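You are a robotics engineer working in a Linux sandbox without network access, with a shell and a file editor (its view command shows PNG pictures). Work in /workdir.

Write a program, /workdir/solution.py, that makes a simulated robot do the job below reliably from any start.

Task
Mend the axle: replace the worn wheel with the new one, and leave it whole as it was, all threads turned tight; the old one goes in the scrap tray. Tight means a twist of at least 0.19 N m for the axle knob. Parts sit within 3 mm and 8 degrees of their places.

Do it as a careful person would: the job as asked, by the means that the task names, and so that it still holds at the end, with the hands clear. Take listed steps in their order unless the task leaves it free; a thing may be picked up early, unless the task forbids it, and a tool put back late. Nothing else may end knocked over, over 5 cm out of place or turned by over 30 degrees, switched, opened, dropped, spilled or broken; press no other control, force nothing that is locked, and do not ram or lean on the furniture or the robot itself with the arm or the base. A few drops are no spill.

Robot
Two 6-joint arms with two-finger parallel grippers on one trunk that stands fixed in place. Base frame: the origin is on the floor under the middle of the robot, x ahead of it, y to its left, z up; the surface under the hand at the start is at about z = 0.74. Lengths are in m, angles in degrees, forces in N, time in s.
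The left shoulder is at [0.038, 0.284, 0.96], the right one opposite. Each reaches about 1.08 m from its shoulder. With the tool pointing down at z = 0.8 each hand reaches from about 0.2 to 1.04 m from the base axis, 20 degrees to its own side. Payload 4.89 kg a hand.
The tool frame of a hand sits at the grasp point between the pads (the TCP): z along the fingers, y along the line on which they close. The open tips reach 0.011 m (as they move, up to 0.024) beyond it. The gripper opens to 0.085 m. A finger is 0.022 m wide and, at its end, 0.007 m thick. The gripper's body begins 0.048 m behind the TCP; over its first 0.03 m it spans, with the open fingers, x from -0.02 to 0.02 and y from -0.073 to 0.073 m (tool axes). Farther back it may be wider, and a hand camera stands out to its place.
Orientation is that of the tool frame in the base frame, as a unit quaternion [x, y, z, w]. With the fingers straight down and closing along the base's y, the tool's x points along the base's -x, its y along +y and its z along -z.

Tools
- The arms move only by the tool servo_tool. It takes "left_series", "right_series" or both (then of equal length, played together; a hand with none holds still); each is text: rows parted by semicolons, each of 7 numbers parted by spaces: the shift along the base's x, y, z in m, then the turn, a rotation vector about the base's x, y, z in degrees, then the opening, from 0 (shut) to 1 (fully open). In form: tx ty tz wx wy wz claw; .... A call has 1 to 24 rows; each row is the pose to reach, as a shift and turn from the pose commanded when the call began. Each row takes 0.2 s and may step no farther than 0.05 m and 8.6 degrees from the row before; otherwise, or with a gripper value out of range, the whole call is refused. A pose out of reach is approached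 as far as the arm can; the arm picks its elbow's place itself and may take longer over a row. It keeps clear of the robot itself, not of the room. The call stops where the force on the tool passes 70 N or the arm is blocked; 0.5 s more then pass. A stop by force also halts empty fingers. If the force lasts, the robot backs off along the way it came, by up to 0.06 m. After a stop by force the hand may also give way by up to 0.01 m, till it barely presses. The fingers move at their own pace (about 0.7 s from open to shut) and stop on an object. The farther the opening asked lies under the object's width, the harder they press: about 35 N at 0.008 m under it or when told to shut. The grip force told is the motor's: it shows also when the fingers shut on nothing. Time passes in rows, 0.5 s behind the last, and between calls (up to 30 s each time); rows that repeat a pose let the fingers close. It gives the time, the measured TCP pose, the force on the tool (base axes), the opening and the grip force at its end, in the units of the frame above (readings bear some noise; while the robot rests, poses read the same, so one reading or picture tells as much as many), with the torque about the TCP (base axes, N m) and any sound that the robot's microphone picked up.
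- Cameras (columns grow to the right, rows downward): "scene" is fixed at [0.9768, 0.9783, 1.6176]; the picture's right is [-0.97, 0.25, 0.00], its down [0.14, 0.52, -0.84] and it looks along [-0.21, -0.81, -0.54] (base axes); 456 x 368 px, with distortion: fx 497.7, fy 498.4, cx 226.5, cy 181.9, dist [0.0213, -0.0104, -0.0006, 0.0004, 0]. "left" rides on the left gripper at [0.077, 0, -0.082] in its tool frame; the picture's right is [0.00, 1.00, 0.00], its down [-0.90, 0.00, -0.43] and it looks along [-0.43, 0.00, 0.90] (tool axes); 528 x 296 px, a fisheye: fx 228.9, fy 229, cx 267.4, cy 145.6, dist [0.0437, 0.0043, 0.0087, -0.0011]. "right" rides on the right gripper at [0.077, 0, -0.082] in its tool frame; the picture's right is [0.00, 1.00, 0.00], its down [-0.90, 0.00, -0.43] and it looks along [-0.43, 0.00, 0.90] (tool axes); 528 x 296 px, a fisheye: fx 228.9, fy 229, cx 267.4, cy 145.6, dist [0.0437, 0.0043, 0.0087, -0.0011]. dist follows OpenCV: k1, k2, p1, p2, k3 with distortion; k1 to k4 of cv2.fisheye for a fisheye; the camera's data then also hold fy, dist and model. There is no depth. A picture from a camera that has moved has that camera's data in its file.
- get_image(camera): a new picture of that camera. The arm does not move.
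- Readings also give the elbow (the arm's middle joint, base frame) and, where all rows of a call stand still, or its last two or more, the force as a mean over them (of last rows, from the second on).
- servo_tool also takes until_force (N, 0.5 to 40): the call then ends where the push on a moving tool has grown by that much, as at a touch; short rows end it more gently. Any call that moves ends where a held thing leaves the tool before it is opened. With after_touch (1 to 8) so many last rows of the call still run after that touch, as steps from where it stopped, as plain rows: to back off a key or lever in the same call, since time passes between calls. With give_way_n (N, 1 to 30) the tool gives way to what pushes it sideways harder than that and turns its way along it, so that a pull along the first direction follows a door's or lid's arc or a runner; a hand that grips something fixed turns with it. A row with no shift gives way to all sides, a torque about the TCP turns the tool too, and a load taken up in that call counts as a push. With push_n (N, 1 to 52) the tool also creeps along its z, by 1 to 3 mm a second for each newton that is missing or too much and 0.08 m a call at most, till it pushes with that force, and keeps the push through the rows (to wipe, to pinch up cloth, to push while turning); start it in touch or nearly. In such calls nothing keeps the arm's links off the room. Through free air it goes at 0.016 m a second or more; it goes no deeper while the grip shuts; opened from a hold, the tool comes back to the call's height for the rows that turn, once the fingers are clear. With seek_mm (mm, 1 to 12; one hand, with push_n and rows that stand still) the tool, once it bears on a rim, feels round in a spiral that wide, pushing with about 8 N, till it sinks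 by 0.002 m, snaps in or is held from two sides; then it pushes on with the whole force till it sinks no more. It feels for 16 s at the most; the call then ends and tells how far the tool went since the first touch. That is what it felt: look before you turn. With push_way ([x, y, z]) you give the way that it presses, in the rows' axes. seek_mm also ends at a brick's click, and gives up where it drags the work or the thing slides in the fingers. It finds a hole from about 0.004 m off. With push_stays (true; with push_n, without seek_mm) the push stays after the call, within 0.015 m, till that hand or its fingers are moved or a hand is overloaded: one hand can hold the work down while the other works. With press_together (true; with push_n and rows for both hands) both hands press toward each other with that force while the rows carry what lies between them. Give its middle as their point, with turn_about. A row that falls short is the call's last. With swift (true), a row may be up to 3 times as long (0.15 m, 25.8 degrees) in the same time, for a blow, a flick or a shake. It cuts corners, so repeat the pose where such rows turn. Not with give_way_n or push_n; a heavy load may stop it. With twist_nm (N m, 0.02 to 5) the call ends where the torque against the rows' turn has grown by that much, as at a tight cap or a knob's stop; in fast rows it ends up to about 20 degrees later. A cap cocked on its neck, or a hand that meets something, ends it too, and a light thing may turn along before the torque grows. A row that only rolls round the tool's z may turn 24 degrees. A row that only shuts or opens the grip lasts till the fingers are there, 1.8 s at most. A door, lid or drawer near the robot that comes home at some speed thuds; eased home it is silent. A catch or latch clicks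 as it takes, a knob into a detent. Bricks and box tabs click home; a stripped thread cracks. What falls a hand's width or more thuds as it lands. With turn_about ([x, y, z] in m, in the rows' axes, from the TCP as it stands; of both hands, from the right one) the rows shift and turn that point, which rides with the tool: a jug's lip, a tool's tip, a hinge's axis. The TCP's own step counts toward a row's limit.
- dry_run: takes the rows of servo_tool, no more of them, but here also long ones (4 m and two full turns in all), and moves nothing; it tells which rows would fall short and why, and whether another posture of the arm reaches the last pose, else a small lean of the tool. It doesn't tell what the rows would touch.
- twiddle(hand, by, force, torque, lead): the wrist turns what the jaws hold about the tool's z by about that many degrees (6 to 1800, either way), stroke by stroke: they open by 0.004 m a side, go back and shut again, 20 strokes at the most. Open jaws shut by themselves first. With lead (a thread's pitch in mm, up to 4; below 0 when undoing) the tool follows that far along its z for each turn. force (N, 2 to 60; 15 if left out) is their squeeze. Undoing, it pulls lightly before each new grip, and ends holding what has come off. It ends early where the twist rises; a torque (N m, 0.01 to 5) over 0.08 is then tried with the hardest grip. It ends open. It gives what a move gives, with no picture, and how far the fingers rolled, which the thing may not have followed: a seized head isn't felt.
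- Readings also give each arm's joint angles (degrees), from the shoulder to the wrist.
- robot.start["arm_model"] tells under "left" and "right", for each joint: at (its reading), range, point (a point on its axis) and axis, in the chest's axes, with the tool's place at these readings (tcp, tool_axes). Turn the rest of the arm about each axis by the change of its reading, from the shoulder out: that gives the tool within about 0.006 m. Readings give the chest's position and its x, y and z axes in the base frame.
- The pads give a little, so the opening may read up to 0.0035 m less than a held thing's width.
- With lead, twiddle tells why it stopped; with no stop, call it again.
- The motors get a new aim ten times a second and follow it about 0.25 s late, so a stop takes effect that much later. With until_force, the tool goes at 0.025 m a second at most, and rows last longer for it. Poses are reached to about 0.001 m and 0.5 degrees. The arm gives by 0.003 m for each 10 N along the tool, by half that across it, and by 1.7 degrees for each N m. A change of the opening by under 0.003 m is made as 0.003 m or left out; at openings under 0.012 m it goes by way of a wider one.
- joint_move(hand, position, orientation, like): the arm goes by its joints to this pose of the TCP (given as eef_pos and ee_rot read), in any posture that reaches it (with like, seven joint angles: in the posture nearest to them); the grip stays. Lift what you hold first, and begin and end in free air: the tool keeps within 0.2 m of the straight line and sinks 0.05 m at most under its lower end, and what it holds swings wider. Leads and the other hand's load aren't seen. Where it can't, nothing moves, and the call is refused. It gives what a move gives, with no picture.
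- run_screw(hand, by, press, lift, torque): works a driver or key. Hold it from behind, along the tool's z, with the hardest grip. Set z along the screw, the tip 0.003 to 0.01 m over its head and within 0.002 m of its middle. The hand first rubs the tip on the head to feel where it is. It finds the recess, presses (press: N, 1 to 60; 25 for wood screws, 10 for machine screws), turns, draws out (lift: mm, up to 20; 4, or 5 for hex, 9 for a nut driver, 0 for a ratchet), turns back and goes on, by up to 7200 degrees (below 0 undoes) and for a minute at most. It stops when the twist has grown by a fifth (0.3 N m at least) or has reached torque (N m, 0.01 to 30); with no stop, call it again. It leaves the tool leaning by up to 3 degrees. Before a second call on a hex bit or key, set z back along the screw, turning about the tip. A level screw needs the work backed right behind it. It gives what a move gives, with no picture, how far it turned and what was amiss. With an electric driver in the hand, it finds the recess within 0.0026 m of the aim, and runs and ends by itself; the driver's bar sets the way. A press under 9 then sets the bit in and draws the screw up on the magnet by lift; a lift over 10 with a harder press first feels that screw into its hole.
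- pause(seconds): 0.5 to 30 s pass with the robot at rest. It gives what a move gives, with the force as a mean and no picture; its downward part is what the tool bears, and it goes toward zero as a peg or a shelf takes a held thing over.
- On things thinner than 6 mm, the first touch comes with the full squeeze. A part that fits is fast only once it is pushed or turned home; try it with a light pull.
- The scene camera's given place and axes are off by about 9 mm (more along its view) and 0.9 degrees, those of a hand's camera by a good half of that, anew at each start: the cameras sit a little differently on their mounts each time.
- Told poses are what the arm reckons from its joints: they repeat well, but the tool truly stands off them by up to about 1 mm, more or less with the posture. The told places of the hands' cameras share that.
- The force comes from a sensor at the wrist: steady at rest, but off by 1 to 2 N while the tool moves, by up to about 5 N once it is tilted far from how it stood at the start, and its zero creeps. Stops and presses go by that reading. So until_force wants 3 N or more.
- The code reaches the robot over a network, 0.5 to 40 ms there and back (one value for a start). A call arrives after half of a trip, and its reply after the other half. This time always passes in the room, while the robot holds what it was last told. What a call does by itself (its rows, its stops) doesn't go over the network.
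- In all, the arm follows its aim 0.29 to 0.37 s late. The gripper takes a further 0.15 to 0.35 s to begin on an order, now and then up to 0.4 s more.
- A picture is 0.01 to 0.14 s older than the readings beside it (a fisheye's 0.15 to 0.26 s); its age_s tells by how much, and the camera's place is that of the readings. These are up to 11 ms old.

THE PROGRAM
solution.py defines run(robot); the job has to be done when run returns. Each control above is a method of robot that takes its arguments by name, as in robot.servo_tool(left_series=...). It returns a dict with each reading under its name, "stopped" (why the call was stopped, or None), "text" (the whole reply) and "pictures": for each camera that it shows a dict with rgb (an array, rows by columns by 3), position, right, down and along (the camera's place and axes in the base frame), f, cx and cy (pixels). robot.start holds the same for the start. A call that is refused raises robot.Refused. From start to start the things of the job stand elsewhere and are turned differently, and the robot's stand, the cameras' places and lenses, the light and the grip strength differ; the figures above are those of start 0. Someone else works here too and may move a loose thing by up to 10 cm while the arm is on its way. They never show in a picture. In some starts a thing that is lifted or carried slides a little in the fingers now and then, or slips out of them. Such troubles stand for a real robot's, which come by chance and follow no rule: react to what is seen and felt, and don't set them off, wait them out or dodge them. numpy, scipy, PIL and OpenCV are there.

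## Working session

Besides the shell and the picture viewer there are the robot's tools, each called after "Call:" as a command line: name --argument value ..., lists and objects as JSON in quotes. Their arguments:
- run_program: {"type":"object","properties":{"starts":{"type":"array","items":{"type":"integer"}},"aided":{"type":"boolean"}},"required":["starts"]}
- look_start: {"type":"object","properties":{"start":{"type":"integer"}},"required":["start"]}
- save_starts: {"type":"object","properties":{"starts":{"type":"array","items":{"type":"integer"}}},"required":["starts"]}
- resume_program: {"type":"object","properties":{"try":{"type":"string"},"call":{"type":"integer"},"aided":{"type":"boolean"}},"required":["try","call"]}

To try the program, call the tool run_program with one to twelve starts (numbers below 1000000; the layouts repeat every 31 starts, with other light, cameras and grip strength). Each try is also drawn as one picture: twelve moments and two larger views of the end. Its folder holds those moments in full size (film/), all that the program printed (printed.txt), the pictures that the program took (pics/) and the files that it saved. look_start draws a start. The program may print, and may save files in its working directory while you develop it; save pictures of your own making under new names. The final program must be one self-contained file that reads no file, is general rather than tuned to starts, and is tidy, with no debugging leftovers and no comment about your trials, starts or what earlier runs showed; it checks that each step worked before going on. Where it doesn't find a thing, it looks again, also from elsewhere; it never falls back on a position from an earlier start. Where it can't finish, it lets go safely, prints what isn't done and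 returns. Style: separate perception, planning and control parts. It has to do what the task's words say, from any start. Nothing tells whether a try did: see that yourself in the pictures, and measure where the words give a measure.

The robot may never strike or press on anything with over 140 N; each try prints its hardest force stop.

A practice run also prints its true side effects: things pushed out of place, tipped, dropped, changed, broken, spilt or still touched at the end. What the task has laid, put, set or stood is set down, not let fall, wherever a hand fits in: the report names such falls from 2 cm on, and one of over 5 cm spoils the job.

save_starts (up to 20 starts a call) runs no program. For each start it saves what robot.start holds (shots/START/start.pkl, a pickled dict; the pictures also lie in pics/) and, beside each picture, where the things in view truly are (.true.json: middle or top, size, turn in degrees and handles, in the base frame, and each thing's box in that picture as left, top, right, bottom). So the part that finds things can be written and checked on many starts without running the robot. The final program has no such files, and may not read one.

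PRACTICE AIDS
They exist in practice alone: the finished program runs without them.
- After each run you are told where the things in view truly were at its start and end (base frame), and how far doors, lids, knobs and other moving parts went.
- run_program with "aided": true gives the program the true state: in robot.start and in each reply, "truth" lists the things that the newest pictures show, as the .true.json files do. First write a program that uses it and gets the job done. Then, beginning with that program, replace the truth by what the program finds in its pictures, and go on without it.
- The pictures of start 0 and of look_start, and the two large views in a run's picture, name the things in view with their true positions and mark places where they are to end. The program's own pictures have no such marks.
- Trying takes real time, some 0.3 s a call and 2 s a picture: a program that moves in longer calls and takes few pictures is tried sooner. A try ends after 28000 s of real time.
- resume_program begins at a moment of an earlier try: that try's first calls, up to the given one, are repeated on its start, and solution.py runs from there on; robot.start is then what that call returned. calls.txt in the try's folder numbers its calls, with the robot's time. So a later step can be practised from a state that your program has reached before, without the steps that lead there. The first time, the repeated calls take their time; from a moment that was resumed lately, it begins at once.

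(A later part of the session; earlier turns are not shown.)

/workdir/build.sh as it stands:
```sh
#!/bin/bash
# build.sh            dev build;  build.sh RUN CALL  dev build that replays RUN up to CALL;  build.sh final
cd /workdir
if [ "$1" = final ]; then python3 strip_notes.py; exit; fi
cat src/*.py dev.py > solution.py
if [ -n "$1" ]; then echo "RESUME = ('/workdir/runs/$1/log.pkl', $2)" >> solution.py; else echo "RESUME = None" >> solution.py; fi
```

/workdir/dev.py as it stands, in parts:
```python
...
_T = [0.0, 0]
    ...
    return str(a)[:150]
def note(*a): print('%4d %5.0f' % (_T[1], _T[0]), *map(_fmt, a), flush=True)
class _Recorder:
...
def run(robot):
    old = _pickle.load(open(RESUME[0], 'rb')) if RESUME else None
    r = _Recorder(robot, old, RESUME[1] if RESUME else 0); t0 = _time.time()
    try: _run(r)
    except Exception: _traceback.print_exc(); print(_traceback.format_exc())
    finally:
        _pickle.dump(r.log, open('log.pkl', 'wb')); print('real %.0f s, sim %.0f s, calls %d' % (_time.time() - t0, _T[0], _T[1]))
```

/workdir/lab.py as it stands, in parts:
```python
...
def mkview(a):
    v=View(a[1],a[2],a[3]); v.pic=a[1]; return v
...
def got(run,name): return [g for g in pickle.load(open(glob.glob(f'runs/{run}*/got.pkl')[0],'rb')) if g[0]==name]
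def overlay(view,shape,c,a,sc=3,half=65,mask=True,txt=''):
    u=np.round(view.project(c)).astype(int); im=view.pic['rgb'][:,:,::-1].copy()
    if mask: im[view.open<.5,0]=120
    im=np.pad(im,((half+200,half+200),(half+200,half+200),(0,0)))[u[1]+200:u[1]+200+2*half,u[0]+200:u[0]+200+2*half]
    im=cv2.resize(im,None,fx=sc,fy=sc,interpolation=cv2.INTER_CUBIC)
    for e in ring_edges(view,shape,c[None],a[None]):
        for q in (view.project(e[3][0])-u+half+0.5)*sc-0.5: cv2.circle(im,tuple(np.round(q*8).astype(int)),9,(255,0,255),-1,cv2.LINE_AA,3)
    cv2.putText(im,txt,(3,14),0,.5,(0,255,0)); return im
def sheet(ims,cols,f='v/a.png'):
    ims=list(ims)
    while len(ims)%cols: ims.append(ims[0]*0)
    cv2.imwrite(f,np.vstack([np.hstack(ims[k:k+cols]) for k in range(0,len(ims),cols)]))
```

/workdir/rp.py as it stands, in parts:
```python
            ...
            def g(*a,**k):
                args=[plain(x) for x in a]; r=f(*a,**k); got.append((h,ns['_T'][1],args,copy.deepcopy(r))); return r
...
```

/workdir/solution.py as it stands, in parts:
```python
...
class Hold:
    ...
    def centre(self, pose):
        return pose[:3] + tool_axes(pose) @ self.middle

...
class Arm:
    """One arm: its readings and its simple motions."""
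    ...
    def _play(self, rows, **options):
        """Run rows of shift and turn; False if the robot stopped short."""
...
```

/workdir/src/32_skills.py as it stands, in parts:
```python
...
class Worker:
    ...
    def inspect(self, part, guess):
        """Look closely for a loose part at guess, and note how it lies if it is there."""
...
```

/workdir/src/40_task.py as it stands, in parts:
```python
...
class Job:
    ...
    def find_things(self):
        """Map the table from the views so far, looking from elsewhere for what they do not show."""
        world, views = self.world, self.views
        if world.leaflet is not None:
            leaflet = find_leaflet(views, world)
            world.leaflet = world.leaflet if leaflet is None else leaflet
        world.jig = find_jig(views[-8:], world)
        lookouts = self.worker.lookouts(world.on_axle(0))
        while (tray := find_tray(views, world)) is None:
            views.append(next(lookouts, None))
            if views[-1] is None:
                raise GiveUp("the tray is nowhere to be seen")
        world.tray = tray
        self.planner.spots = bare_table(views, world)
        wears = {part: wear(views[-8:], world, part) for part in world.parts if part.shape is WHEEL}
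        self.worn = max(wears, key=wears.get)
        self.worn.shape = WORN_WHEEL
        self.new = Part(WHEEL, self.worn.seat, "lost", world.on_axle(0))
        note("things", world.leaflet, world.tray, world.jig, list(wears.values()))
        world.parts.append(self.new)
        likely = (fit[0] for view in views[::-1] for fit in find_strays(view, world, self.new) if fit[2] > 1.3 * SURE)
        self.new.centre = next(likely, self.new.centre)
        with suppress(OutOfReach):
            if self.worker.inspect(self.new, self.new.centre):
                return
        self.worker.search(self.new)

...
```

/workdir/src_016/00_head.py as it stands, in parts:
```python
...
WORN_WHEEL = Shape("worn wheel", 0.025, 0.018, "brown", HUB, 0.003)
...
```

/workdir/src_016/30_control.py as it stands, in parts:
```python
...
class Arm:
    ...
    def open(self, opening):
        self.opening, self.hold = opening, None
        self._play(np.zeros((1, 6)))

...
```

```bash
cd /workdir && python3 - <<'E'
def sub(f,a,b):
    s=open(f).read(); assert s.count(a)==1,(f,a,s.count(a)); open(f,'w').write(s.replace(a,b))
T='src/40_task.py'
sub(T,'''        self.new.centre = next(likely, self.new.centre)
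        with suppress(OutOfReach):
            if self.worker.inspect(self.new, self.new.centre):
                return
''','''        spot = next(likely, None)
        with suppress(OutOfReach):
            if spot is not None and self.worker.inspect(self.new, spot):
                return
''')
E
for r in 013_start39 016_start63 016_start73; do echo == $r; grep -n -B3 -A8 "Trying again" runs/$r/printed.txt | cut -c1-220; done
```

```text
== 013_start39
97- 340   657 seek [-0.4572 0.3952 6.4] stopped in row 3 (right hand): it sank and bears again, or is held from two sides; the commanded pose is now the measured one
98- 341   658 thread [-0.4572 0.2952 6.4] False
99- 342   676 seek [-0.5572 -0.4048 6.3] None
100:Trying again: the wheel does not go down to its seat
101:Trying again: the arm stopped on its way: stopped in row 7 (right hand): the held thing left the tool; the commanded pose is now the measured one
102- 350   688 stray [0.8132 -0.2627 0.748] 0.8557
103- 353   692 inspect [0.8132 -0.2627 0.748] [0.814 -0.2613 0.748] [0 0 1] 0.9745
104- 357   700 inspect [0.8141 -0.2617 0.748] [0 0 1] 0.9018 ([0.8142 -0.2615 0.7471], [-0.0016 -0.0184 0.9998]) 0.8891
105- 357   700 move wheel right [0.8141 -0.2617 0.7618 -7.5 0] 0 axle None
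106- 360   705 confirm wheel [0.8133 -0.2619 0.748] [-0.8212 -0.1829 0] 0.9191
107- 365   711 held wheel [0.0197 -0.5793] -1.607 0.7972
108- 370   718 held wheel [0.0869 -0.8392] -2.983 0.7775
109- 374   727 thread [-0.7034 0.0168 -0.0991] False
== 016_start63
60- 236   486 put long spacer axle [1.924 0.8401 -0.2088]
61- 238   493 move wheel right [0.7303 -0.2787 0.7658 150 35] 35 axle None
62- 242   500 confirm wheel [0.7255 -0.2773 0.7494] [0.3736 -1.58 0] 0.8147
63:Trying again: the arm stopped on its way: stopped in row 5 (right hand): the held thing left the tool; the commanded pose is now the measured one
64- 254   520 on axle? 0.2094
65- 257   523 stray [0.7239 -0.2778 0.7494] 0.7813
66- 261   527 inspect [0.7239 -0.2778 0.7494] [0.7238 -0.2788 0.7494] [0 0 1] 0.8361
67- 265   535 inspect [0.7237 -0.2796 0.7494] [0 0 1] 0.8088 ([0.7236 -0.2798 0.7484], [-0.0002 0.0015 1]) 0.8277
68- 265   535 move wheel right [0.7292 -0.2818 0.7658 157.5 35] 35 axle None
69- 268   540 confirm wheel [0.7243 -0.28 0.7494] [0.6318 -0.4139 0] 0.8175
70- 276   554 slide wheel -1.5
71- 280   561 thread [0.1603 0.3311 50.24] False
== 016_start73
38- 151   296 STEP putting the axle together
39- 151   296 move wheel left [0.6994 -0.1167 0.7651 -30 35] 35 axle None
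40- 154   299 confirm wheel [0.7044 -0.1201 0.7487] [-0.1992 -0.4637 0] 0.8184
41:Trying again: the arm stopped on its way: stopped in row 5 (left hand): the held thing left the tool; the commanded pose is now the measured one
42- 167   321 on axle? 0
43- 170   323 stray [0.6882 -0.0599 0.7487] 0.7893
44- 174   327 inspect [0.6882 -0.0599 0.7487] [0.6883 -0.0603 0.7487] [0 0 1] 0.8341
45- 178   335 inspect [0.6881 -0.0607 0.7487] [0 0 1] 0.8335 ([0.6881 -0.0607 0.7483], [0.003 -0.0022 1]) 0.8309
46- 178   335 move wheel left [0.6834 -0.0643 0.7651 37.5 35] 35 axle None
47- 181   338 confirm wheel [0.6876 -0.0608 0.7487] [-0.5076 -0.0967 0] 0.8117
48- 189   351 slide wheel -1
49- 193   362 thread [-0.1004 0.4168 0.3071] False
```

```bash
cd /workdir && python3 - <<'E'
s=open('dev.py').read()
s=s.replace("""def note(*a): print('%4d %5.0f' % (_T[1], _T[0]), *map(_fmt, a), flush=True)""",
"""_NOTES = []
def note(*a): _NOTES.append(' '.join(['%4d %5.0f' % (_T[1], _T[0]), *map(_fmt, a)]))
_print = print
def print(*a):
    note('PRINT', *a)
    if not str(a[0]).startswith('Trying again'): _print(*a)""")
s=s.replace("""        _pickle.dump(r.log, open('log.pkl', 'wb')); print(""","""        open('notes.txt', 'w').write('\\n'.join(_NOTES) + '\\n')
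        _pickle.dump(r.log, open('log.pkl', 'wb')); print(""")
s=s.replace("print(_traceback.format_exc())","_print(_traceback.format_exc())")
open('dev.py','w').write(s)
E
cat > sab.py <<'E'

# ---- development only: let go of carried parts now and then, to practise the recovery
_RNG = []
_move = Arm.move
_DROPS = []
def _sab_move(self, goal, step=0.04, **options):
    if not _RNG: _RNG.append(np.random.default_rng(int(abs(self.robot.start['left_eef_pos'][0]) * 1e5) + SAB_SEED))
    rng = _RNG[0]
    if self.hold is not None and not options and len(_DROPS) < SAB_MAX and np.linalg.norm(goal[:3] - self.pose[:3]) > 0.06 and rng.random() < SAB_P.get(self.hold.part.shape.name, 0):
        _move(self, self.pose + rng.uniform(0.05, 0.9) * (goal - self.pose))
        _DROPS.append(1); note('DROP', self.hold.part.shape.name, self.hold.centre(self.pose))
        was = self.opening; self.opening = self.hold.part.shape.width + 0.008
        self._play(np.zeros((1, 6))); self.opening = was; self._play(np.zeros((1, 6)))
        self.stopped = 'the held thing left the tool'
        return False
    return _move(self, goal, step, **options)
Arm.move = _sab_move
SAB_SEED, SAB_MAX = 0, 3
SAB_P = {'wheel': .1, 'worn wheel': .2, 'short spacer': .25, 'long spacer': .25, 'knob': .1}
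E
./build.sh && python3 -c "import ast;ast.parse(open('solution.py').read())" && python3 -m pyflakes solution.py 2>&1 | head
```

```text
python3.13: No module named pyflakes
```

Call:
run_program --starts '[74,75,76,77,78,79,80,81,82,83,84,72]' --aided true

```text
start 74: the program ran to its end; ended at 679 s after 345 calls; force stops 0; side effects: none; picture: runs/017_start74/film.png
truly, at the start (base frame, m): wheel middle [0.65, 0.15, 0.789], turned -90.0 degrees; short spacer middle [0.65, 0.15, 0.805], turned -90.0 degrees; wheel middle [0.556, 0.146, 0.749], turned 76.0 degrees; long spacer middle [0.65, 0.15, 0.844], turned -90.0 degrees; wheel middle [0.65, 0.15, 0.867], turned -90.0 degrees; short spacer middle [0.65, 0.15, 0.883], turned -90.0 degrees; wheel middle [0.65, 0.15, 0.899], turned -90.0 degrees; axle knob middle [0.65, 0.15, 0.918], turned -90.0 degrees; worn wheel middle [0.65, 0.15, 0.821], turned -90.0 degrees; scrap tray top [0.561, -0.084, 0.744], turned -9.0 degrees
truly, at the end (base frame, m): wheel middle [0.65, 0.15, 0.789], turned -90.0 degrees; short spacer middle [0.65, 0.15, 0.805], turned -90.0 degrees; wheel middle [0.65, 0.149, 0.821], turned 76.0 degrees; long spacer middle [0.65, 0.15, 0.844], turned -82.0 degrees; wheel middle [0.65, 0.149, 0.867], turned -90.0 degrees; short spacer middle [0.65, 0.149, 0.883], turned -82.0 degrees; wheel middle [0.65, 0.149, 0.899], turned -92.0 degrees; axle knob middle [0.65, 0.15, 0.918], turned -10.0 degrees; worn wheel middle [0.56, -0.097, 0.753], turned -135.0 degrees; scrap tray top [0.561, -0.084, 0.744], turned -9.0 degrees
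The axle is mended and the worn wheel is in the scrap tray.
real 874 s, sim 679 s, calls 345

start 75: the program ran to its end; ended at 731 s after 374 calls; force stops 0; side effects: none; picture: runs/017_start75/film.png
truly, at the start (base frame, m): wheel middle [0.75, 0.05, 0.789], turned -90.0 degrees; short spacer middle [0.75, 0.05, 0.805], turned -90.0 degrees; wheel middle [0.638, 0.0, 0.749], turned -59.0 degrees; long spacer middle [0.75, 0.05, 0.844], turned -90.0 degrees; wheel middle [0.75, 0.05, 0.867], turned -90.0 degrees; short spacer middle [0.75, 0.05, 0.883], turned -90.0 degrees; wheel middle [0.75, 0.05, 0.899], turned -90.0 degrees; axle knob middle [0.75, 0.05, 0.918], turned -90.0 degrees; worn wheel middle [0.75, 0.05, 0.821], turned -90.0 degrees; scrap tray top [0.803, -0.13, 0.744], turned -2.0 degrees
truly, at the end (base frame, m): wheel middle [0.75, 0.05, 0.789], turned -89.0 degrees; short spacer middle [0.75, 0.05, 0.805], turned -89.0 degrees; wheel middle [0.75, 0.05, 0.821], turned -67.0 degrees; long spacer middle [0.75, 0.05, 0.844], turned -83.0 degrees; wheel middle [0.751, 0.05, 0.867], turned -92.0 degrees; short spacer middle [0.75, 0.05, 0.883], turned -83.0 degrees; wheel middle [0.75, 0.05, 0.899], turned -92.0 degrees; axle knob middle [0.75, 0.05, 0.918], turned -6.0 degrees; worn wheel middle [0.804, -0.143, 0.753], turned -127.0 degrees; scrap tray top [0.803, -0.13, 0.744], turned -2.0 degrees
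The axle is mended and the worn wheel is in the scrap tray.
real 915 s, sim 730 s, calls 374

start 76: the program ran to its end; ended at 679 s after 341 calls; force stops 0; side effects: none; picture: runs/017_start76/film.png
truly, at the start (base frame, m): wheel middle [0.7, 0.1, 0.789], turned -90.0 degrees; wheel middle [0.549, -0.022, 0.749], turned -8.0 degrees; long spacer middle [0.7, 0.1, 0.844], turned -90.0 degrees; wheel middle [0.7, 0.1, 0.867], turned -90.0 degrees; short spacer middle [0.7, 0.1, 0.883], turned -90.0 degrees; wheel middle [0.7, 0.1, 0.899], turned -90.0 degrees; axle knob middle [0.7, 0.1, 0.918], turned -90.0 degrees; worn wheel middle [0.7, 0.1, 0.821], turned -90.0 degrees; scrap tray top [0.788, -0.073, 0.744], turned -100.0 degrees
truly, at the end (base frame, m): wheel middle [0.7, 0.1, 0.789], turned -90.0 degrees; wheel middle [0.7, 0.101, 0.821], turned 7.0 degrees; long spacer middle [0.701, 0.1, 0.844], turned -83.0 degrees; wheel middle [0.7, 0.101, 0.867], turned -128.0 degrees; short spacer middle [0.7, 0.1, 0.883], turned -83.0 degrees; wheel middle [0.7, 0.1, 0.899], turned -91.0 degrees; axle knob middle [0.7, 0.1, 0.918], turned -15.0 degrees; worn wheel middle [0.78, -0.073, 0.753], turned -91.0 degrees; scrap tray top [0.788, -0.073, 0.744], turned -100.0 degrees
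The axle is mended and the worn wheel is in the scrap tray.
real 831 s, sim 679 s, calls 341

start 77: the program ran to its end; ended at 639 s after 335 calls; force stops 0; side effects: none; picture: runs/017_start77/film.png
truly, at the start (base frame, m): wheel middle [0.75, 0.15, 0.789], turned -90.0 degrees; wheel middle [0.639, 0.13, 0.749], turned 96.0 degrees; long spacer middle [0.75, 0.15, 0.844], turned -90.0 degrees; wheel middle [0.75, 0.15, 0.867], turned -90.0 degrees; wheel middle [0.75, 0.15, 0.899], turned -90.0 degrees; axle knob middle [0.75, 0.15, 0.918], turned -90.0 degrees; worn wheel middle [0.75, 0.15, 0.821], turned -90.0 degrees; scrap tray top [0.688, -0.053, 0.744], turned -51.0 degrees
truly, at the end (base frame, m): wheel middle [0.75, 0.15, 0.789], turned -90.0 degrees; wheel middle [0.749, 0.15, 0.821], turned 103.0 degrees; long spacer middle [0.75, 0.149, 0.844], turned -88.0 degrees; wheel middle [0.75, 0.15, 0.867], turned -89.0 degrees; short spacer middle [0.75, 0.15, 0.883], turned -87.0 degrees; wheel middle [0.75, 0.15, 0.899], turned -90.0 degrees; axle knob middle [0.75, 0.15, 0.918], turned -12.0 degrees; worn wheel middle [0.699, -0.046, 0.753], turned -82.0 degrees; scrap tray top [0.688, -0.053, 0.744], turned -51.0 degrees
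The axle is mended and the worn wheel is in the scrap tray.
real 780 s, sim 639 s, calls 335

start 78: the program ran to its end; ended at 770 s after 378 calls; force stops 0; side effects: none; picture: runs/017_start78/film.png
truly, at the start (base frame, m): wheel middle [0.85, -0.15, 0.789], turned 90.0 degrees; wheel middle [0.883, 0.05, 0.749], turned 82.0 degrees; long spacer middle [0.85, -0.15, 0.844], turned 90.0 degrees; wheel middle [0.85, -0.15, 0.867], turned 90.0 degrees; wheel middle [0.85, -0.15, 0.899], turned 90.0 degrees; axle knob middle [0.85, -0.15, 0.918], turned 90.0 degrees; worn wheel middle [0.85, -0.15, 0.821], turned 90.0 degrees; scrap tray top [0.734, 0.156, 0.744], turned 79.0 degrees; axle leaflet middle [0.563, -0.191, 0.873], turned 94.0 degrees; scrap tray middle [0.734, 0.156, 0.755], turned 79.0 degrees
truly, at the end (base frame, m): wheel middle [0.85, -0.15, 0.789], turned 90.0 degrees; wheel middle [0.85, -0.149, 0.821], turned 129.0 degrees; long spacer middle [0.85, -0.149, 0.844], turned 90.0 degrees; wheel middle [0.85, -0.149, 0.867], turned 82.0 degrees; wheel middle [0.851, -0.149, 0.899], turned 89.0 degrees; axle knob middle [0.85, -0.15, 0.918], turned 177.0 degrees; worn wheel middle [0.722, 0.158, 0.753], turned -112.0 degrees; scrap tray top [0.734, 0.156, 0.744], turned 79.0 degrees
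The axle is mended and the worn wheel is in the scrap tray.
real 950 s, sim 770 s, calls 378

start 79: the program ran to its end; ended at 656 s after 332 calls; force stops 0; side effects: none; picture: runs/017_start79/film.png
truly, at the start (base frame, m): wheel middle [0.8, 0.2, 0.789], turned -90.0 degrees; wheel middle [0.687, 0.21, 0.749], turned 90.0 degrees; long spacer middle [0.8, 0.2, 0.844], turned -90.0 degrees; wheel middle [0.8, 0.2, 0.867], turned -90.0 degrees; wheel middle [0.8, 0.2, 0.899], turned -90.0 degrees; axle knob middle [0.8, 0.2, 0.918], turned -90.0 degrees; worn wheel middle [0.8, 0.2, 0.821], turned -90.0 degrees; scrap tray top [0.73, -0.121, 0.744], turned -86.0 degrees
truly, at the end (base frame, m): wheel middle [0.8, 0.2, 0.789], turned -90.0 degrees; wheel middle [0.8, 0.2, 0.821], turned 90.0 degrees; long spacer middle [0.8, 0.2, 0.844], turned -77.0 degrees; wheel middle [0.8, 0.201, 0.867], turned -90.0 degrees; short spacer middle [0.801, 0.2, 0.883], turned -74.0 degrees; wheel middle [0.8, 0.2, 0.899], turned -89.0 degrees; axle knob middle [0.8, 0.2, 0.918], turned -6.0 degrees; worn wheel middle [0.743, -0.119, 0.753], turned -112.0 degrees; scrap tray top [0.73, -0.121, 0.744], turned -86.0 degrees
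The axle is mended and the worn wheel is in the scrap tray.
real 787 s, sim 656 s, calls 332

start 80: the program ran to its end; ended at 755 s after 374 calls; force stops 0; side effects: none; picture: runs/017_start80/film.png
truly, at the start (base frame, m): wheel middle [0.85, -0.1, 0.789], turned 90.0 degrees; wheel middle [0.718, -0.017, 0.749], turned 114.0 degrees; long spacer middle [0.85, -0.1, 0.844], turned 90.0 degrees; wheel middle [0.85, -0.1, 0.867], turned 90.0 degrees; short spacer middle [0.85, -0.1, 0.883], turned 90.0 degrees; wheel middle [0.85, -0.1, 0.899], turned 90.0 degrees; axle knob middle [0.85, -0.1, 0.918], turned 90.0 degrees; worn wheel middle [0.85, -0.1, 0.821], turned 90.0 degrees; scrap tray top [0.825, 0.225, 0.744], turned 126.0 degrees; axle leaflet middle [0.521, -0.187, 0.873], turned 87.0 degrees; scrap tray middle [0.825, 0.225, 0.755], turned 126.0 degrees
truly, at the end (base frame, m): wheel middle [0.85, -0.1, 0.789], turned 90.0 degrees; short spacer middle [0.85, -0.1, 0.805], turned 90.0 degrees; wheel middle [0.85, -0.1, 0.821], turned 15.0 degrees; long spacer middle [0.85, -0.1, 0.844], turned 82.0 degrees; wheel middle [0.85, -0.1, 0.867], turned 89.0 degrees; wheel middle [0.85, -0.1, 0.899], turned 90.0 degrees; axle knob middle [0.85, -0.1, 0.918], turned 176.0 degrees; worn wheel middle [0.824, 0.225, 0.753], turned 151.0 degrees; scrap tray top [0.825, 0.225, 0.744], turned 126.0 degrees
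The axle is mended and the worn wheel is in the scrap tray.
real 983 s, sim 755 s, calls 374

start 81: the program ran to its end; ended at 732 s after 374 calls; force stops 0; side effects: none; picture: runs/017_start81/film.png
truly, at the start (base frame, m): wheel middle [0.8, -0.1, 0.789], turned 90.0 degrees; wheel middle [0.903, 0.104, 0.749], turned -171.0 degrees; wheel middle [0.8, -0.1, 0.867], turned 90.0 degrees; wheel middle [0.8, -0.1, 0.899], turned 90.0 degrees; axle knob middle [0.8, -0.1, 0.918], turned 90.0 degrees; worn wheel middle [0.8, -0.1, 0.821], turned 90.0 degrees; scrap tray top [0.707, 0.166, 0.744], turned 81.0 degrees; axle leaflet middle [0.481, -0.085, 0.873], turned 87.0 degrees
truly, at the end (base frame, m): wheel middle [0.8, -0.1, 0.789], turned 90.0 degrees; short spacer middle [0.8, -0.1, 0.805], turned 90.0 degrees; wheel middle [0.8, -0.1, 0.821], turned 167.0 degrees; long spacer middle [0.801, -0.1, 0.844], turned 82.0 degrees; wheel middle [0.801, -0.1, 0.867], turned 90.0 degrees; short spacer middle [0.8, -0.101, 0.883], turned 81.0 degrees; wheel middle [0.801, -0.1, 0.899], turned 90.0 degrees; axle knob middle [0.8, -0.1, 0.918], turned 155.0 degrees; worn wheel middle [0.695, 0.167, 0.753], turned -150.0 degrees; scrap tray top [0.707, 0.166, 0.744], turned 81.0 degrees
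The axle is mended and the worn wheel is in the scrap tray.
real 904 s, sim 732 s, calls 374

start 82: the program ran to its end; ended at 658 s after 340 calls; force stops 0; side effects: none; picture: runs/017_start82/film.png
truly, at the start (base frame, m): wheel middle [0.7, 0.1, 0.789], turned -90.0 degrees; wheel middle [0.593, -0.002, 0.749], turned -56.0 degrees; long spacer middle [0.7, 0.1, 0.844], turned -90.0 degrees; wheel middle [0.7, 0.1, 0.867], turned -90.0 degrees; wheel middle [0.7, 0.1, 0.899], turned -90.0 degrees; axle knob middle [0.7, 0.1, 0.918], turned -90.0 degrees; worn wheel middle [0.7, 0.1, 0.821], turned -90.0 degrees; scrap tray top [0.776, -0.145, 0.744], turned -89.0 degrees
truly, at the end (base frame, m): wheel middle [0.7, 0.1, 0.789], turned -90.0 degrees; wheel middle [0.7, 0.1, 0.821], turned -70.0 degrees; long spacer middle [0.7, 0.1, 0.844], turned -83.0 degrees; wheel middle [0.7, 0.1, 0.867], turned -91.0 degrees; short spacer middle [0.701, 0.1, 0.883], turned -83.0 degrees; wheel middle [0.701, 0.1, 0.899], turned -91.0 degrees; axle knob middle [0.7, 0.1, 0.918], turned -12.0 degrees; worn wheel middle [0.791, -0.144, 0.753], turned -75.0 degrees; scrap tray top [0.776, -0.145, 0.744], turned -89.0 degrees
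The axle is mended and the worn wheel is in the scrap tray.
real 853 s, sim 658 s, calls 340

start 83: the program ran to its end; ended at 771 s after 407 calls; force stops 0; side effects: none; picture: runs/017_start83/film.png
truly, at the start (base frame, m): wheel middle [0.85, 0.15, 0.789], turned -90.0 degrees; wheel middle [0.773, 0.015, 0.749], turned -170.0 degrees; long spacer middle [0.85, 0.15, 0.844], turned -90.0 degrees; wheel middle [0.85, 0.15, 0.867], turned -90.0 degrees; wheel middle [0.85, 0.15, 0.899], turned -90.0 degrees; axle knob middle [0.85, 0.15, 0.918], turned -90.0 degrees; worn wheel middle [0.85, 0.15, 0.821], turned -90.0 degrees; scrap tray top [0.958, -0.17, 0.744], turned -61.0 degrees
truly, at the end (base frame, m): wheel middle [0.85, 0.15, 0.789], turned -90.0 degrees; wheel middle [0.851, 0.15, 0.821], turned -161.0 degrees; long spacer middle [0.85, 0.15, 0.844], turned -87.0 degrees; wheel middle [0.85, 0.15, 0.867], turned -89.0 degrees; short spacer middle [0.851, 0.15, 0.883], turned -89.0 degrees; wheel middle [0.851, 0.15, 0.899], turned -89.0 degrees; axle knob middle [0.85, 0.15, 0.918], turned -7.0 degrees; worn wheel middle [0.971, -0.162, 0.753], turned 15.0 degrees; scrap tray top [0.958, -0.17, 0.744], turned -61.0 degrees
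The axle is mended and the worn wheel is in the scrap tray.
real 961 s, sim 771 s, calls 407

start 84: the program ran to its end; ended at 749 s after 379 calls; force stops 0; side effects: none; picture: runs/017_start84/film.png
truly, at the start (base frame, m): wheel middle [0.85, -0.15, 0.789], turned 90.0 degrees; short spacer middle [0.85, -0.15, 0.805], turned 90.0 degrees; wheel middle [0.84, 0.054, 0.749], turned 111.0 degrees; long spacer middle [0.85, -0.15, 0.844], turned 90.0 degrees; wheel middle [0.85, -0.15, 0.867], turned 90.0 degrees; short spacer middle [0.85, -0.15, 0.883], turned 90.0 degrees; wheel middle [0.85, -0.15, 0.899], turned 90.0 degrees; axle knob middle [0.85, -0.15, 0.918], turned 90.0 degrees; worn wheel middle [0.85, -0.15, 0.821], turned 90.0 degrees; scrap tray top [0.681, 0.124, 0.744], turned 71.0 degrees; axle leaflet middle [0.576, -0.241, 0.873], turned 72.0 degrees; scrap tray middle [0.681, 0.124, 0.755], turned 71.0 degrees
truly, at the end (base frame, m): wheel middle [0.85, -0.15, 0.789], turned 90.0 degrees; short spacer middle [0.85, -0.15, 0.805], turned 89.0 degrees; wheel middle [0.85, -0.15, 0.821], turned 147.0 degrees; long spacer middle [0.85, -0.15, 0.844], turned 85.0 degrees; wheel middle [0.851, -0.15, 0.867], turned 86.0 degrees; short spacer middle [0.85, -0.149, 0.883], turned 89.0 degrees; wheel middle [0.85, -0.15, 0.899], turned 90.0 degrees; axle knob middle [0.85, -0.15, 0.918], turned 177.0 degrees; worn wheel middle [0.682, 0.125, 0.753], turned -16.0 degrees; scrap tray top [0.681, 0.124, 0.744], turned 71.0 degrees
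The axle is mended and the worn wheel is in the scrap tray.
real 938 s, sim 749 s, calls 379

start 72: the program ran to its end; ended at 668 s after 342 calls; force stops 0; side effects: none; picture: runs/017_start72/film.png
truly, at the start (base frame, m): wheel middle [0.65, 0.15, 0.789], turned -90.0 degrees; short spacer middle [0.65, 0.15, 0.805], turned -90.0 degrees; wheel middle [0.48, -0.009, 0.749], turned -141.0 degrees; long spacer middle [0.65, 0.15, 0.844], turned -90.0 degrees; wheel middle [0.65, 0.15, 0.867], turned -90.0 degrees; short spacer middle [0.65, 0.15, 0.883], turned -90.0 degrees; wheel middle [0.65, 0.15, 0.899], turned -90.0 degrees; axle knob middle [0.65, 0.15, 0.918], turned -90.0 degrees; worn wheel middle [0.65, 0.15, 0.821], turned -90.0 degrees; scrap tray top [0.669, -0.124, 0.744], turned -98.0 degrees
truly, at the end (base frame, m): wheel middle [0.65, 0.15, 0.789], turned -90.0 degrees; short spacer middle [0.65, 0.15, 0.805], turned -89.0 degrees; wheel middle [0.65, 0.15, 0.821], turned -126.0 degrees; long spacer middle [0.65, 0.15, 0.844], turned -90.0 degrees; wheel middle [0.65, 0.15, 0.867], turned -90.0 degrees; short spacer middle [0.65, 0.15, 0.883], turned -82.0 degrees; wheel middle [0.65, 0.15, 0.899], turned -91.0 degrees; axle knob middle [0.65, 0.15, 0.918], turned -11.0 degrees; worn wheel middle [0.683, -0.125, 0.753], turned -81.0 degrees; scrap tray top [0.669, -0.124, 0.744], turned -98.0 degrees
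The axle is mended and the worn wheel is in the scrap tray.
real 820 s, sim 668 s, calls 342
```

```bash
cd /workdir && grep -h "PRINT Trying\|felt\|down?\|seek\|gone" runs/017_start*/notes.txt | cut -c1-170; echo; grep "Trying" runs/017_start*/notes.txt | cut -d/ -f2 | uniq -c; echo seated; grep -h "seated?" runs/017_start*/notes.txt | awk '{k=$4; v=$NF; if(!(k in mn)||v<mn[k])mn[k]=v; if(v>mx[k])mx[k]=v} END{for(k in mn)print k,mn[k],mx[k]}'; echo inspect; grep -h " inspect " runs/017_start*/notes.txt | awk '{print $NF}' | sort -n | head -5 | xargs; echo confirm;  grep -h " confirm " runs/017_start*/notes.txt | awk '{print $NF}' | sort -n | head -8 | xargs; echo slides; grep -h " slide " runs/017_start*/notes.txt | awk '{print $NF}' | sort -n | uniq -c | xargs; echo tight; for f in runs/017_start*/notes.txt; do grep tighten $f | tail -1 | awk '{printf "%.3f ", $5-$6}'; done
```

```text
 237   464 seek [-1.286 -0.5678 -0.2] stopped in row 3 (left hand): it sank and bears again, or is held from two sides; the commanded pose is now the measured one
 279   525 down? 4.2 0
 280   531 seek [-0.8487 -0.5705 0.0996] stopped in row 3 (left hand): it sank and bears again, or is held from two sides; the commanded pose is now the measured one
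 282   526 down? 4.6 0.5
 283   544 seek [-0.7773 0.9199 -0.1999] None
  96   198 PRINT Trying again: the wheel did not come up: stopped in row 7 (left hand): the held thing left the tool; the commanded pose is now the measured one
 157   315 down? 2.599 -3
 188   386 seek [0.0472 -0.2356 15.38] None
 218   448 felt True
 225   458 PRINT Trying again: the wheel did not come up: stopped in row 7 (left hand): the held thing left the tool; the commanded pose is now the measured one
 174   355 seek [-0.1971 -0.1502 30.4] None
 195   404 seek [0.2132 -0.5013 -0.3011] stopped in row 3 (left hand): it sank and bears again, or is held from two sides; the commanded pose is now the measured one
 277   528 down? 4.695 -0.5
 278   546 seek [-0.9301 -0.3657 0.2951] None
 231   447 seek [-1.383 0.3723 -0.1] stopped in row 3 (left hand): it sank and bears again, or is held from two sides; the commanded pose is now the measured one
 212   449 seek [-0.6092 -0.4993 16.49] None
 232   490 seek [-0.7475 -0.9898 12.65] None
 254   532 seek [-0.9393 -0.644 -0.231] stopped in row 3 (right hand): it sank and bears again, or is held from two sides; the commanded pose is now the measured one
 276   574 seek [-0.1654 -0.2802 -0.0006] stopped in row 3 (right hand): it sank and bears again, or is held from two sides; the commanded pose is now the measured one
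 298   615 seek [-0.5559 -0.4316 -0.3] stopped in row 3 (right hand): it sank and bears again, or is held from two sides; the commanded pose is now the measured one
 191   395 seek [2.188 -0.6575 14.42] None
 209   418 seek [-2.532 0.3786 16.18] None
 230   468 seek [-1.223 0.1633 20.72] None
 251   523 seek [-0.4653 0.3572 -0.3796] None
 273   567 seek [-0.5101 -0.4625 -0.2] stopped in row 3 (right hand): it sank and bears again, or is held from two sides; the commanded pose is now the measured one
 209   420 seek [-1.859 -0.0527 31.18] None
 231   465 seek [-1.19 0.1283 -0.1273] None
 252   505 seek [-1.763 0.1534 -0.2278] stopped in row 3 (right hand): it sank and bears again, or is held from two sides; the commanded pose is now the measured one
 293   572 seek [-0.6969 0.0097 -0.6001] stopped in row 3 (right hand): it sank and bears again, or is held from two sides; the commanded pose is now the measured one
 174   347 seek [0.1798 -0.3327 15.3] None
 196   388 seek [-1.135 0.1963 0.4193] None
 217   436 seek [-1.17 -0.7194 -0.7991] stopped in row 3 (left hand): it sank and bears again, or is held from two sides; the commanded pose is now the measured one
 176   348 PRINT Trying again: the worn wheel shows in too few pictures
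 259   496 seek [-0.2599 0.0977 10.16] None
 270   522 felt True
 286   550 seek [-0.4113 -0.2717 0.224] stopped in row 3 (left hand): it sank and bears again, or is held from two sides; the commanded pose is now the measured one
 233   479 seek [0.0942 0.3448 -0.1856] None
 255   532 seek [-0.2819 -0.2552 -0.0101] None
 297   596 seek [-0.2026 -0.1882 -0.0002] stopped in row 3 (right hand): it sank and bears again, or is held from two sides; the commanded pose is now the measured one

      2 017_start75
      1 017_start83
seated
wheel 0.7595 0.8988
short 0.7752 0.8722
long 0.4864 0.7245
knob 0.9291 0.9861
inspect
0.8295 0.8308 0.8366 0.8372 0.8384
confirm
0.644 0.6851 0.7236 0.7342 0.7838 0.7911 0.8132 0.8132
slides
2 -2.5 20 -1.5 34 -1 50 -0.5 27 0 11 0.5 2 1 3 1.5
tight
0.330 0.320 0.340 0.330 0.330 0.330 0.330 0.350 0.330 0.320 0.350 0.320 
```

```bash
cd /workdir && sed -n '/STEP scrapping/,/STEP putting/p' runs/017_start83/notes.txt | cut -c1-200; echo; grep -A7 "Trying" runs/017_start75/notes.txt | cut -c1-200; python3 rp.py 017_start83 && cat > t83.py <<'E'
from lab import *
G=[g for g in got('017_start83','find_near') if 140<g[1]<200 and g[2][1]=='worn wheel']
ims=[]
for h,call,args,res in G:
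    v=mkview(args[0][0]); print(call,args[2],args[4],res)
    ims.append(overlay(v,WORN_WHEEL,res[0],res[1],sc=2,half=60,txt='%d %.2f'%(call,res[2])))
sheet(ims,6)
E
python3 t83.py
```

```text
 143   289 STEP scrapping the worn wheel
 143   289 move worn wheel left [0.8439 0.1514 0.838 -7.5 35] 35 table [0.8999 0.0006 0.7404]
 153   311 slide worn wheel -0.5
 155   316 put worn wheel table [0.5314 -0.4031 -0.0133]
 157   320 move worn wheel right [0.8943 -0.0017 0.766 22.5 35] 35 tray None
 176   348 PRINT Trying again: the worn wheel shows in too few pictures
 181   355 stray [0.8127 -0.0356 0.7494] 0.9673
 184   359 inspect [0.8127 -0.0356 0.7494] [0.8121 -0.0365 0.7494] [0 0 1] 0.9298
 188   366 inspect [0.8103 -0.0379 0.7494] [0 0 1] 0.8637 ([0.8106 -0.0392 0.7482], [0.0002 0.0196 0.9998]) 0.885
 188   366 move worn wheel right [0.806 -0.0336 0.766 -45 35] 35 tray None
 206   387 calibrated right [1.611 -0.7077 -3.549 -1.538 -2.686 -6.43] [0.8112 -0.037 0.7491] 0.2385
 206   387 move worn wheel right [0.8069 -0.0327 0.7657 -45 35] 35 tray None
 210   396 confirm worn wheel [0.8096 -0.0351 0.7491] [-1.606 1.868 0] 0.8132
 218   409 slide worn wheel 0
 218   409 tray [0.959 -0.172 -61] [0.958 -0.17 -61]
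 220   414 put worn wheel tray [0.4295 0.1412 -0.0468]
 222   419 STEP putting the axle together

  96   198 PRINT Trying again: the wheel did not come up: stopped in row 7 (left hand): the held thing left the tool; the commanded pose is now the measured one
 104   210 seated? wheel 0.8231
 104   210 move wheel left [0.7506 0.0503 0.912 -15 0] 0 table [0.7256 0.2003 0.7392]
 113   227 slide wheel -1
 115   232 put wheel table [0.6268 0.1254 0.4014]
 117   236 move short spacer left [0.7506 0.0503 0.9014 -15 0] 0 table [0.5256 0.0503 0.7392]
 127   254 slide short spacer -0.5
 129   258 put short spacer table [0.3458 -0.2486 0.6997]
--
 225   458 PRINT Trying again: the wheel did not come up: stopped in row 7 (left hand): the held thing left the tool; the commanded pose is now the measured one
 230   465 stray [0.6 0.222 0.7482] 0.8267
 233   468 inspect [0.6 0.222 0.7482] [0.5999 0.2212 0.7482] [0 0 1] 0.8406
 237   476 inspect [0.6003 0.2213 0.7482] [0 0 1] 0.8355 ([0.6004 0.2214 0.7478], [-0.0128 -0.0056 0.9999]) 0.8543
 237   476 move wheel left [0.5944 0.2221 0.7646 -7.5 35] 35 axle None
 240   483 confirm wheel [0.5999 0.221 0.7482] [-0.3458 -0.2979 0] 0.8257
 248   495 slide wheel -0.5
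 252   505 thread [0.4109 0.2009 -0.0864] False
017_start83 68
176 [0.8999 0.0006 0.7494] 0.021 (array([ 0.8996, -0.0011,  0.7494]), array([-0., -0.,  1.]), np.float64(0.9715504302317662))
176 [0.8999 0.0006 0.7494] 0.021 (array([ 0.8797, -0.0004,  0.7494]), array([-0., -0.,  1.]), np.float64(0.0446713693886615))
176 [0.8999 0.0006 0.7494] 0.021 (array([ 0.884 , -0.0017,  0.7494]), array([-0., -0.,  1.]), np.float64(0.02900973007413121))
176 [0.8999 0.0006 0.7494] 0.021 (array([ 0.9047, -0.0176,  0.7494]), array([-0., -0.,  1.]), np.float64(0.048015059419722436))
176 [0.8999 0.0006 0.7494] 0.021 (array([0.888 , 0.0052, 0.7494]), array([-0., -0.,  1.]), np.float64(0.047748471985233465))
176 [0.8999 0.0006 0.7494] 0.021 (array([ 0.8786, -0.0045,  0.7494]), array([-0., -0.,  1.]), np.float64(0.05543275291429498))
```

```bash
cd /workdir && ./build.sh && cat sab.py >> solution.py && python3 -c "import ast;ast.parse(open('solution.py').read())"
```

```text
(no output)
```

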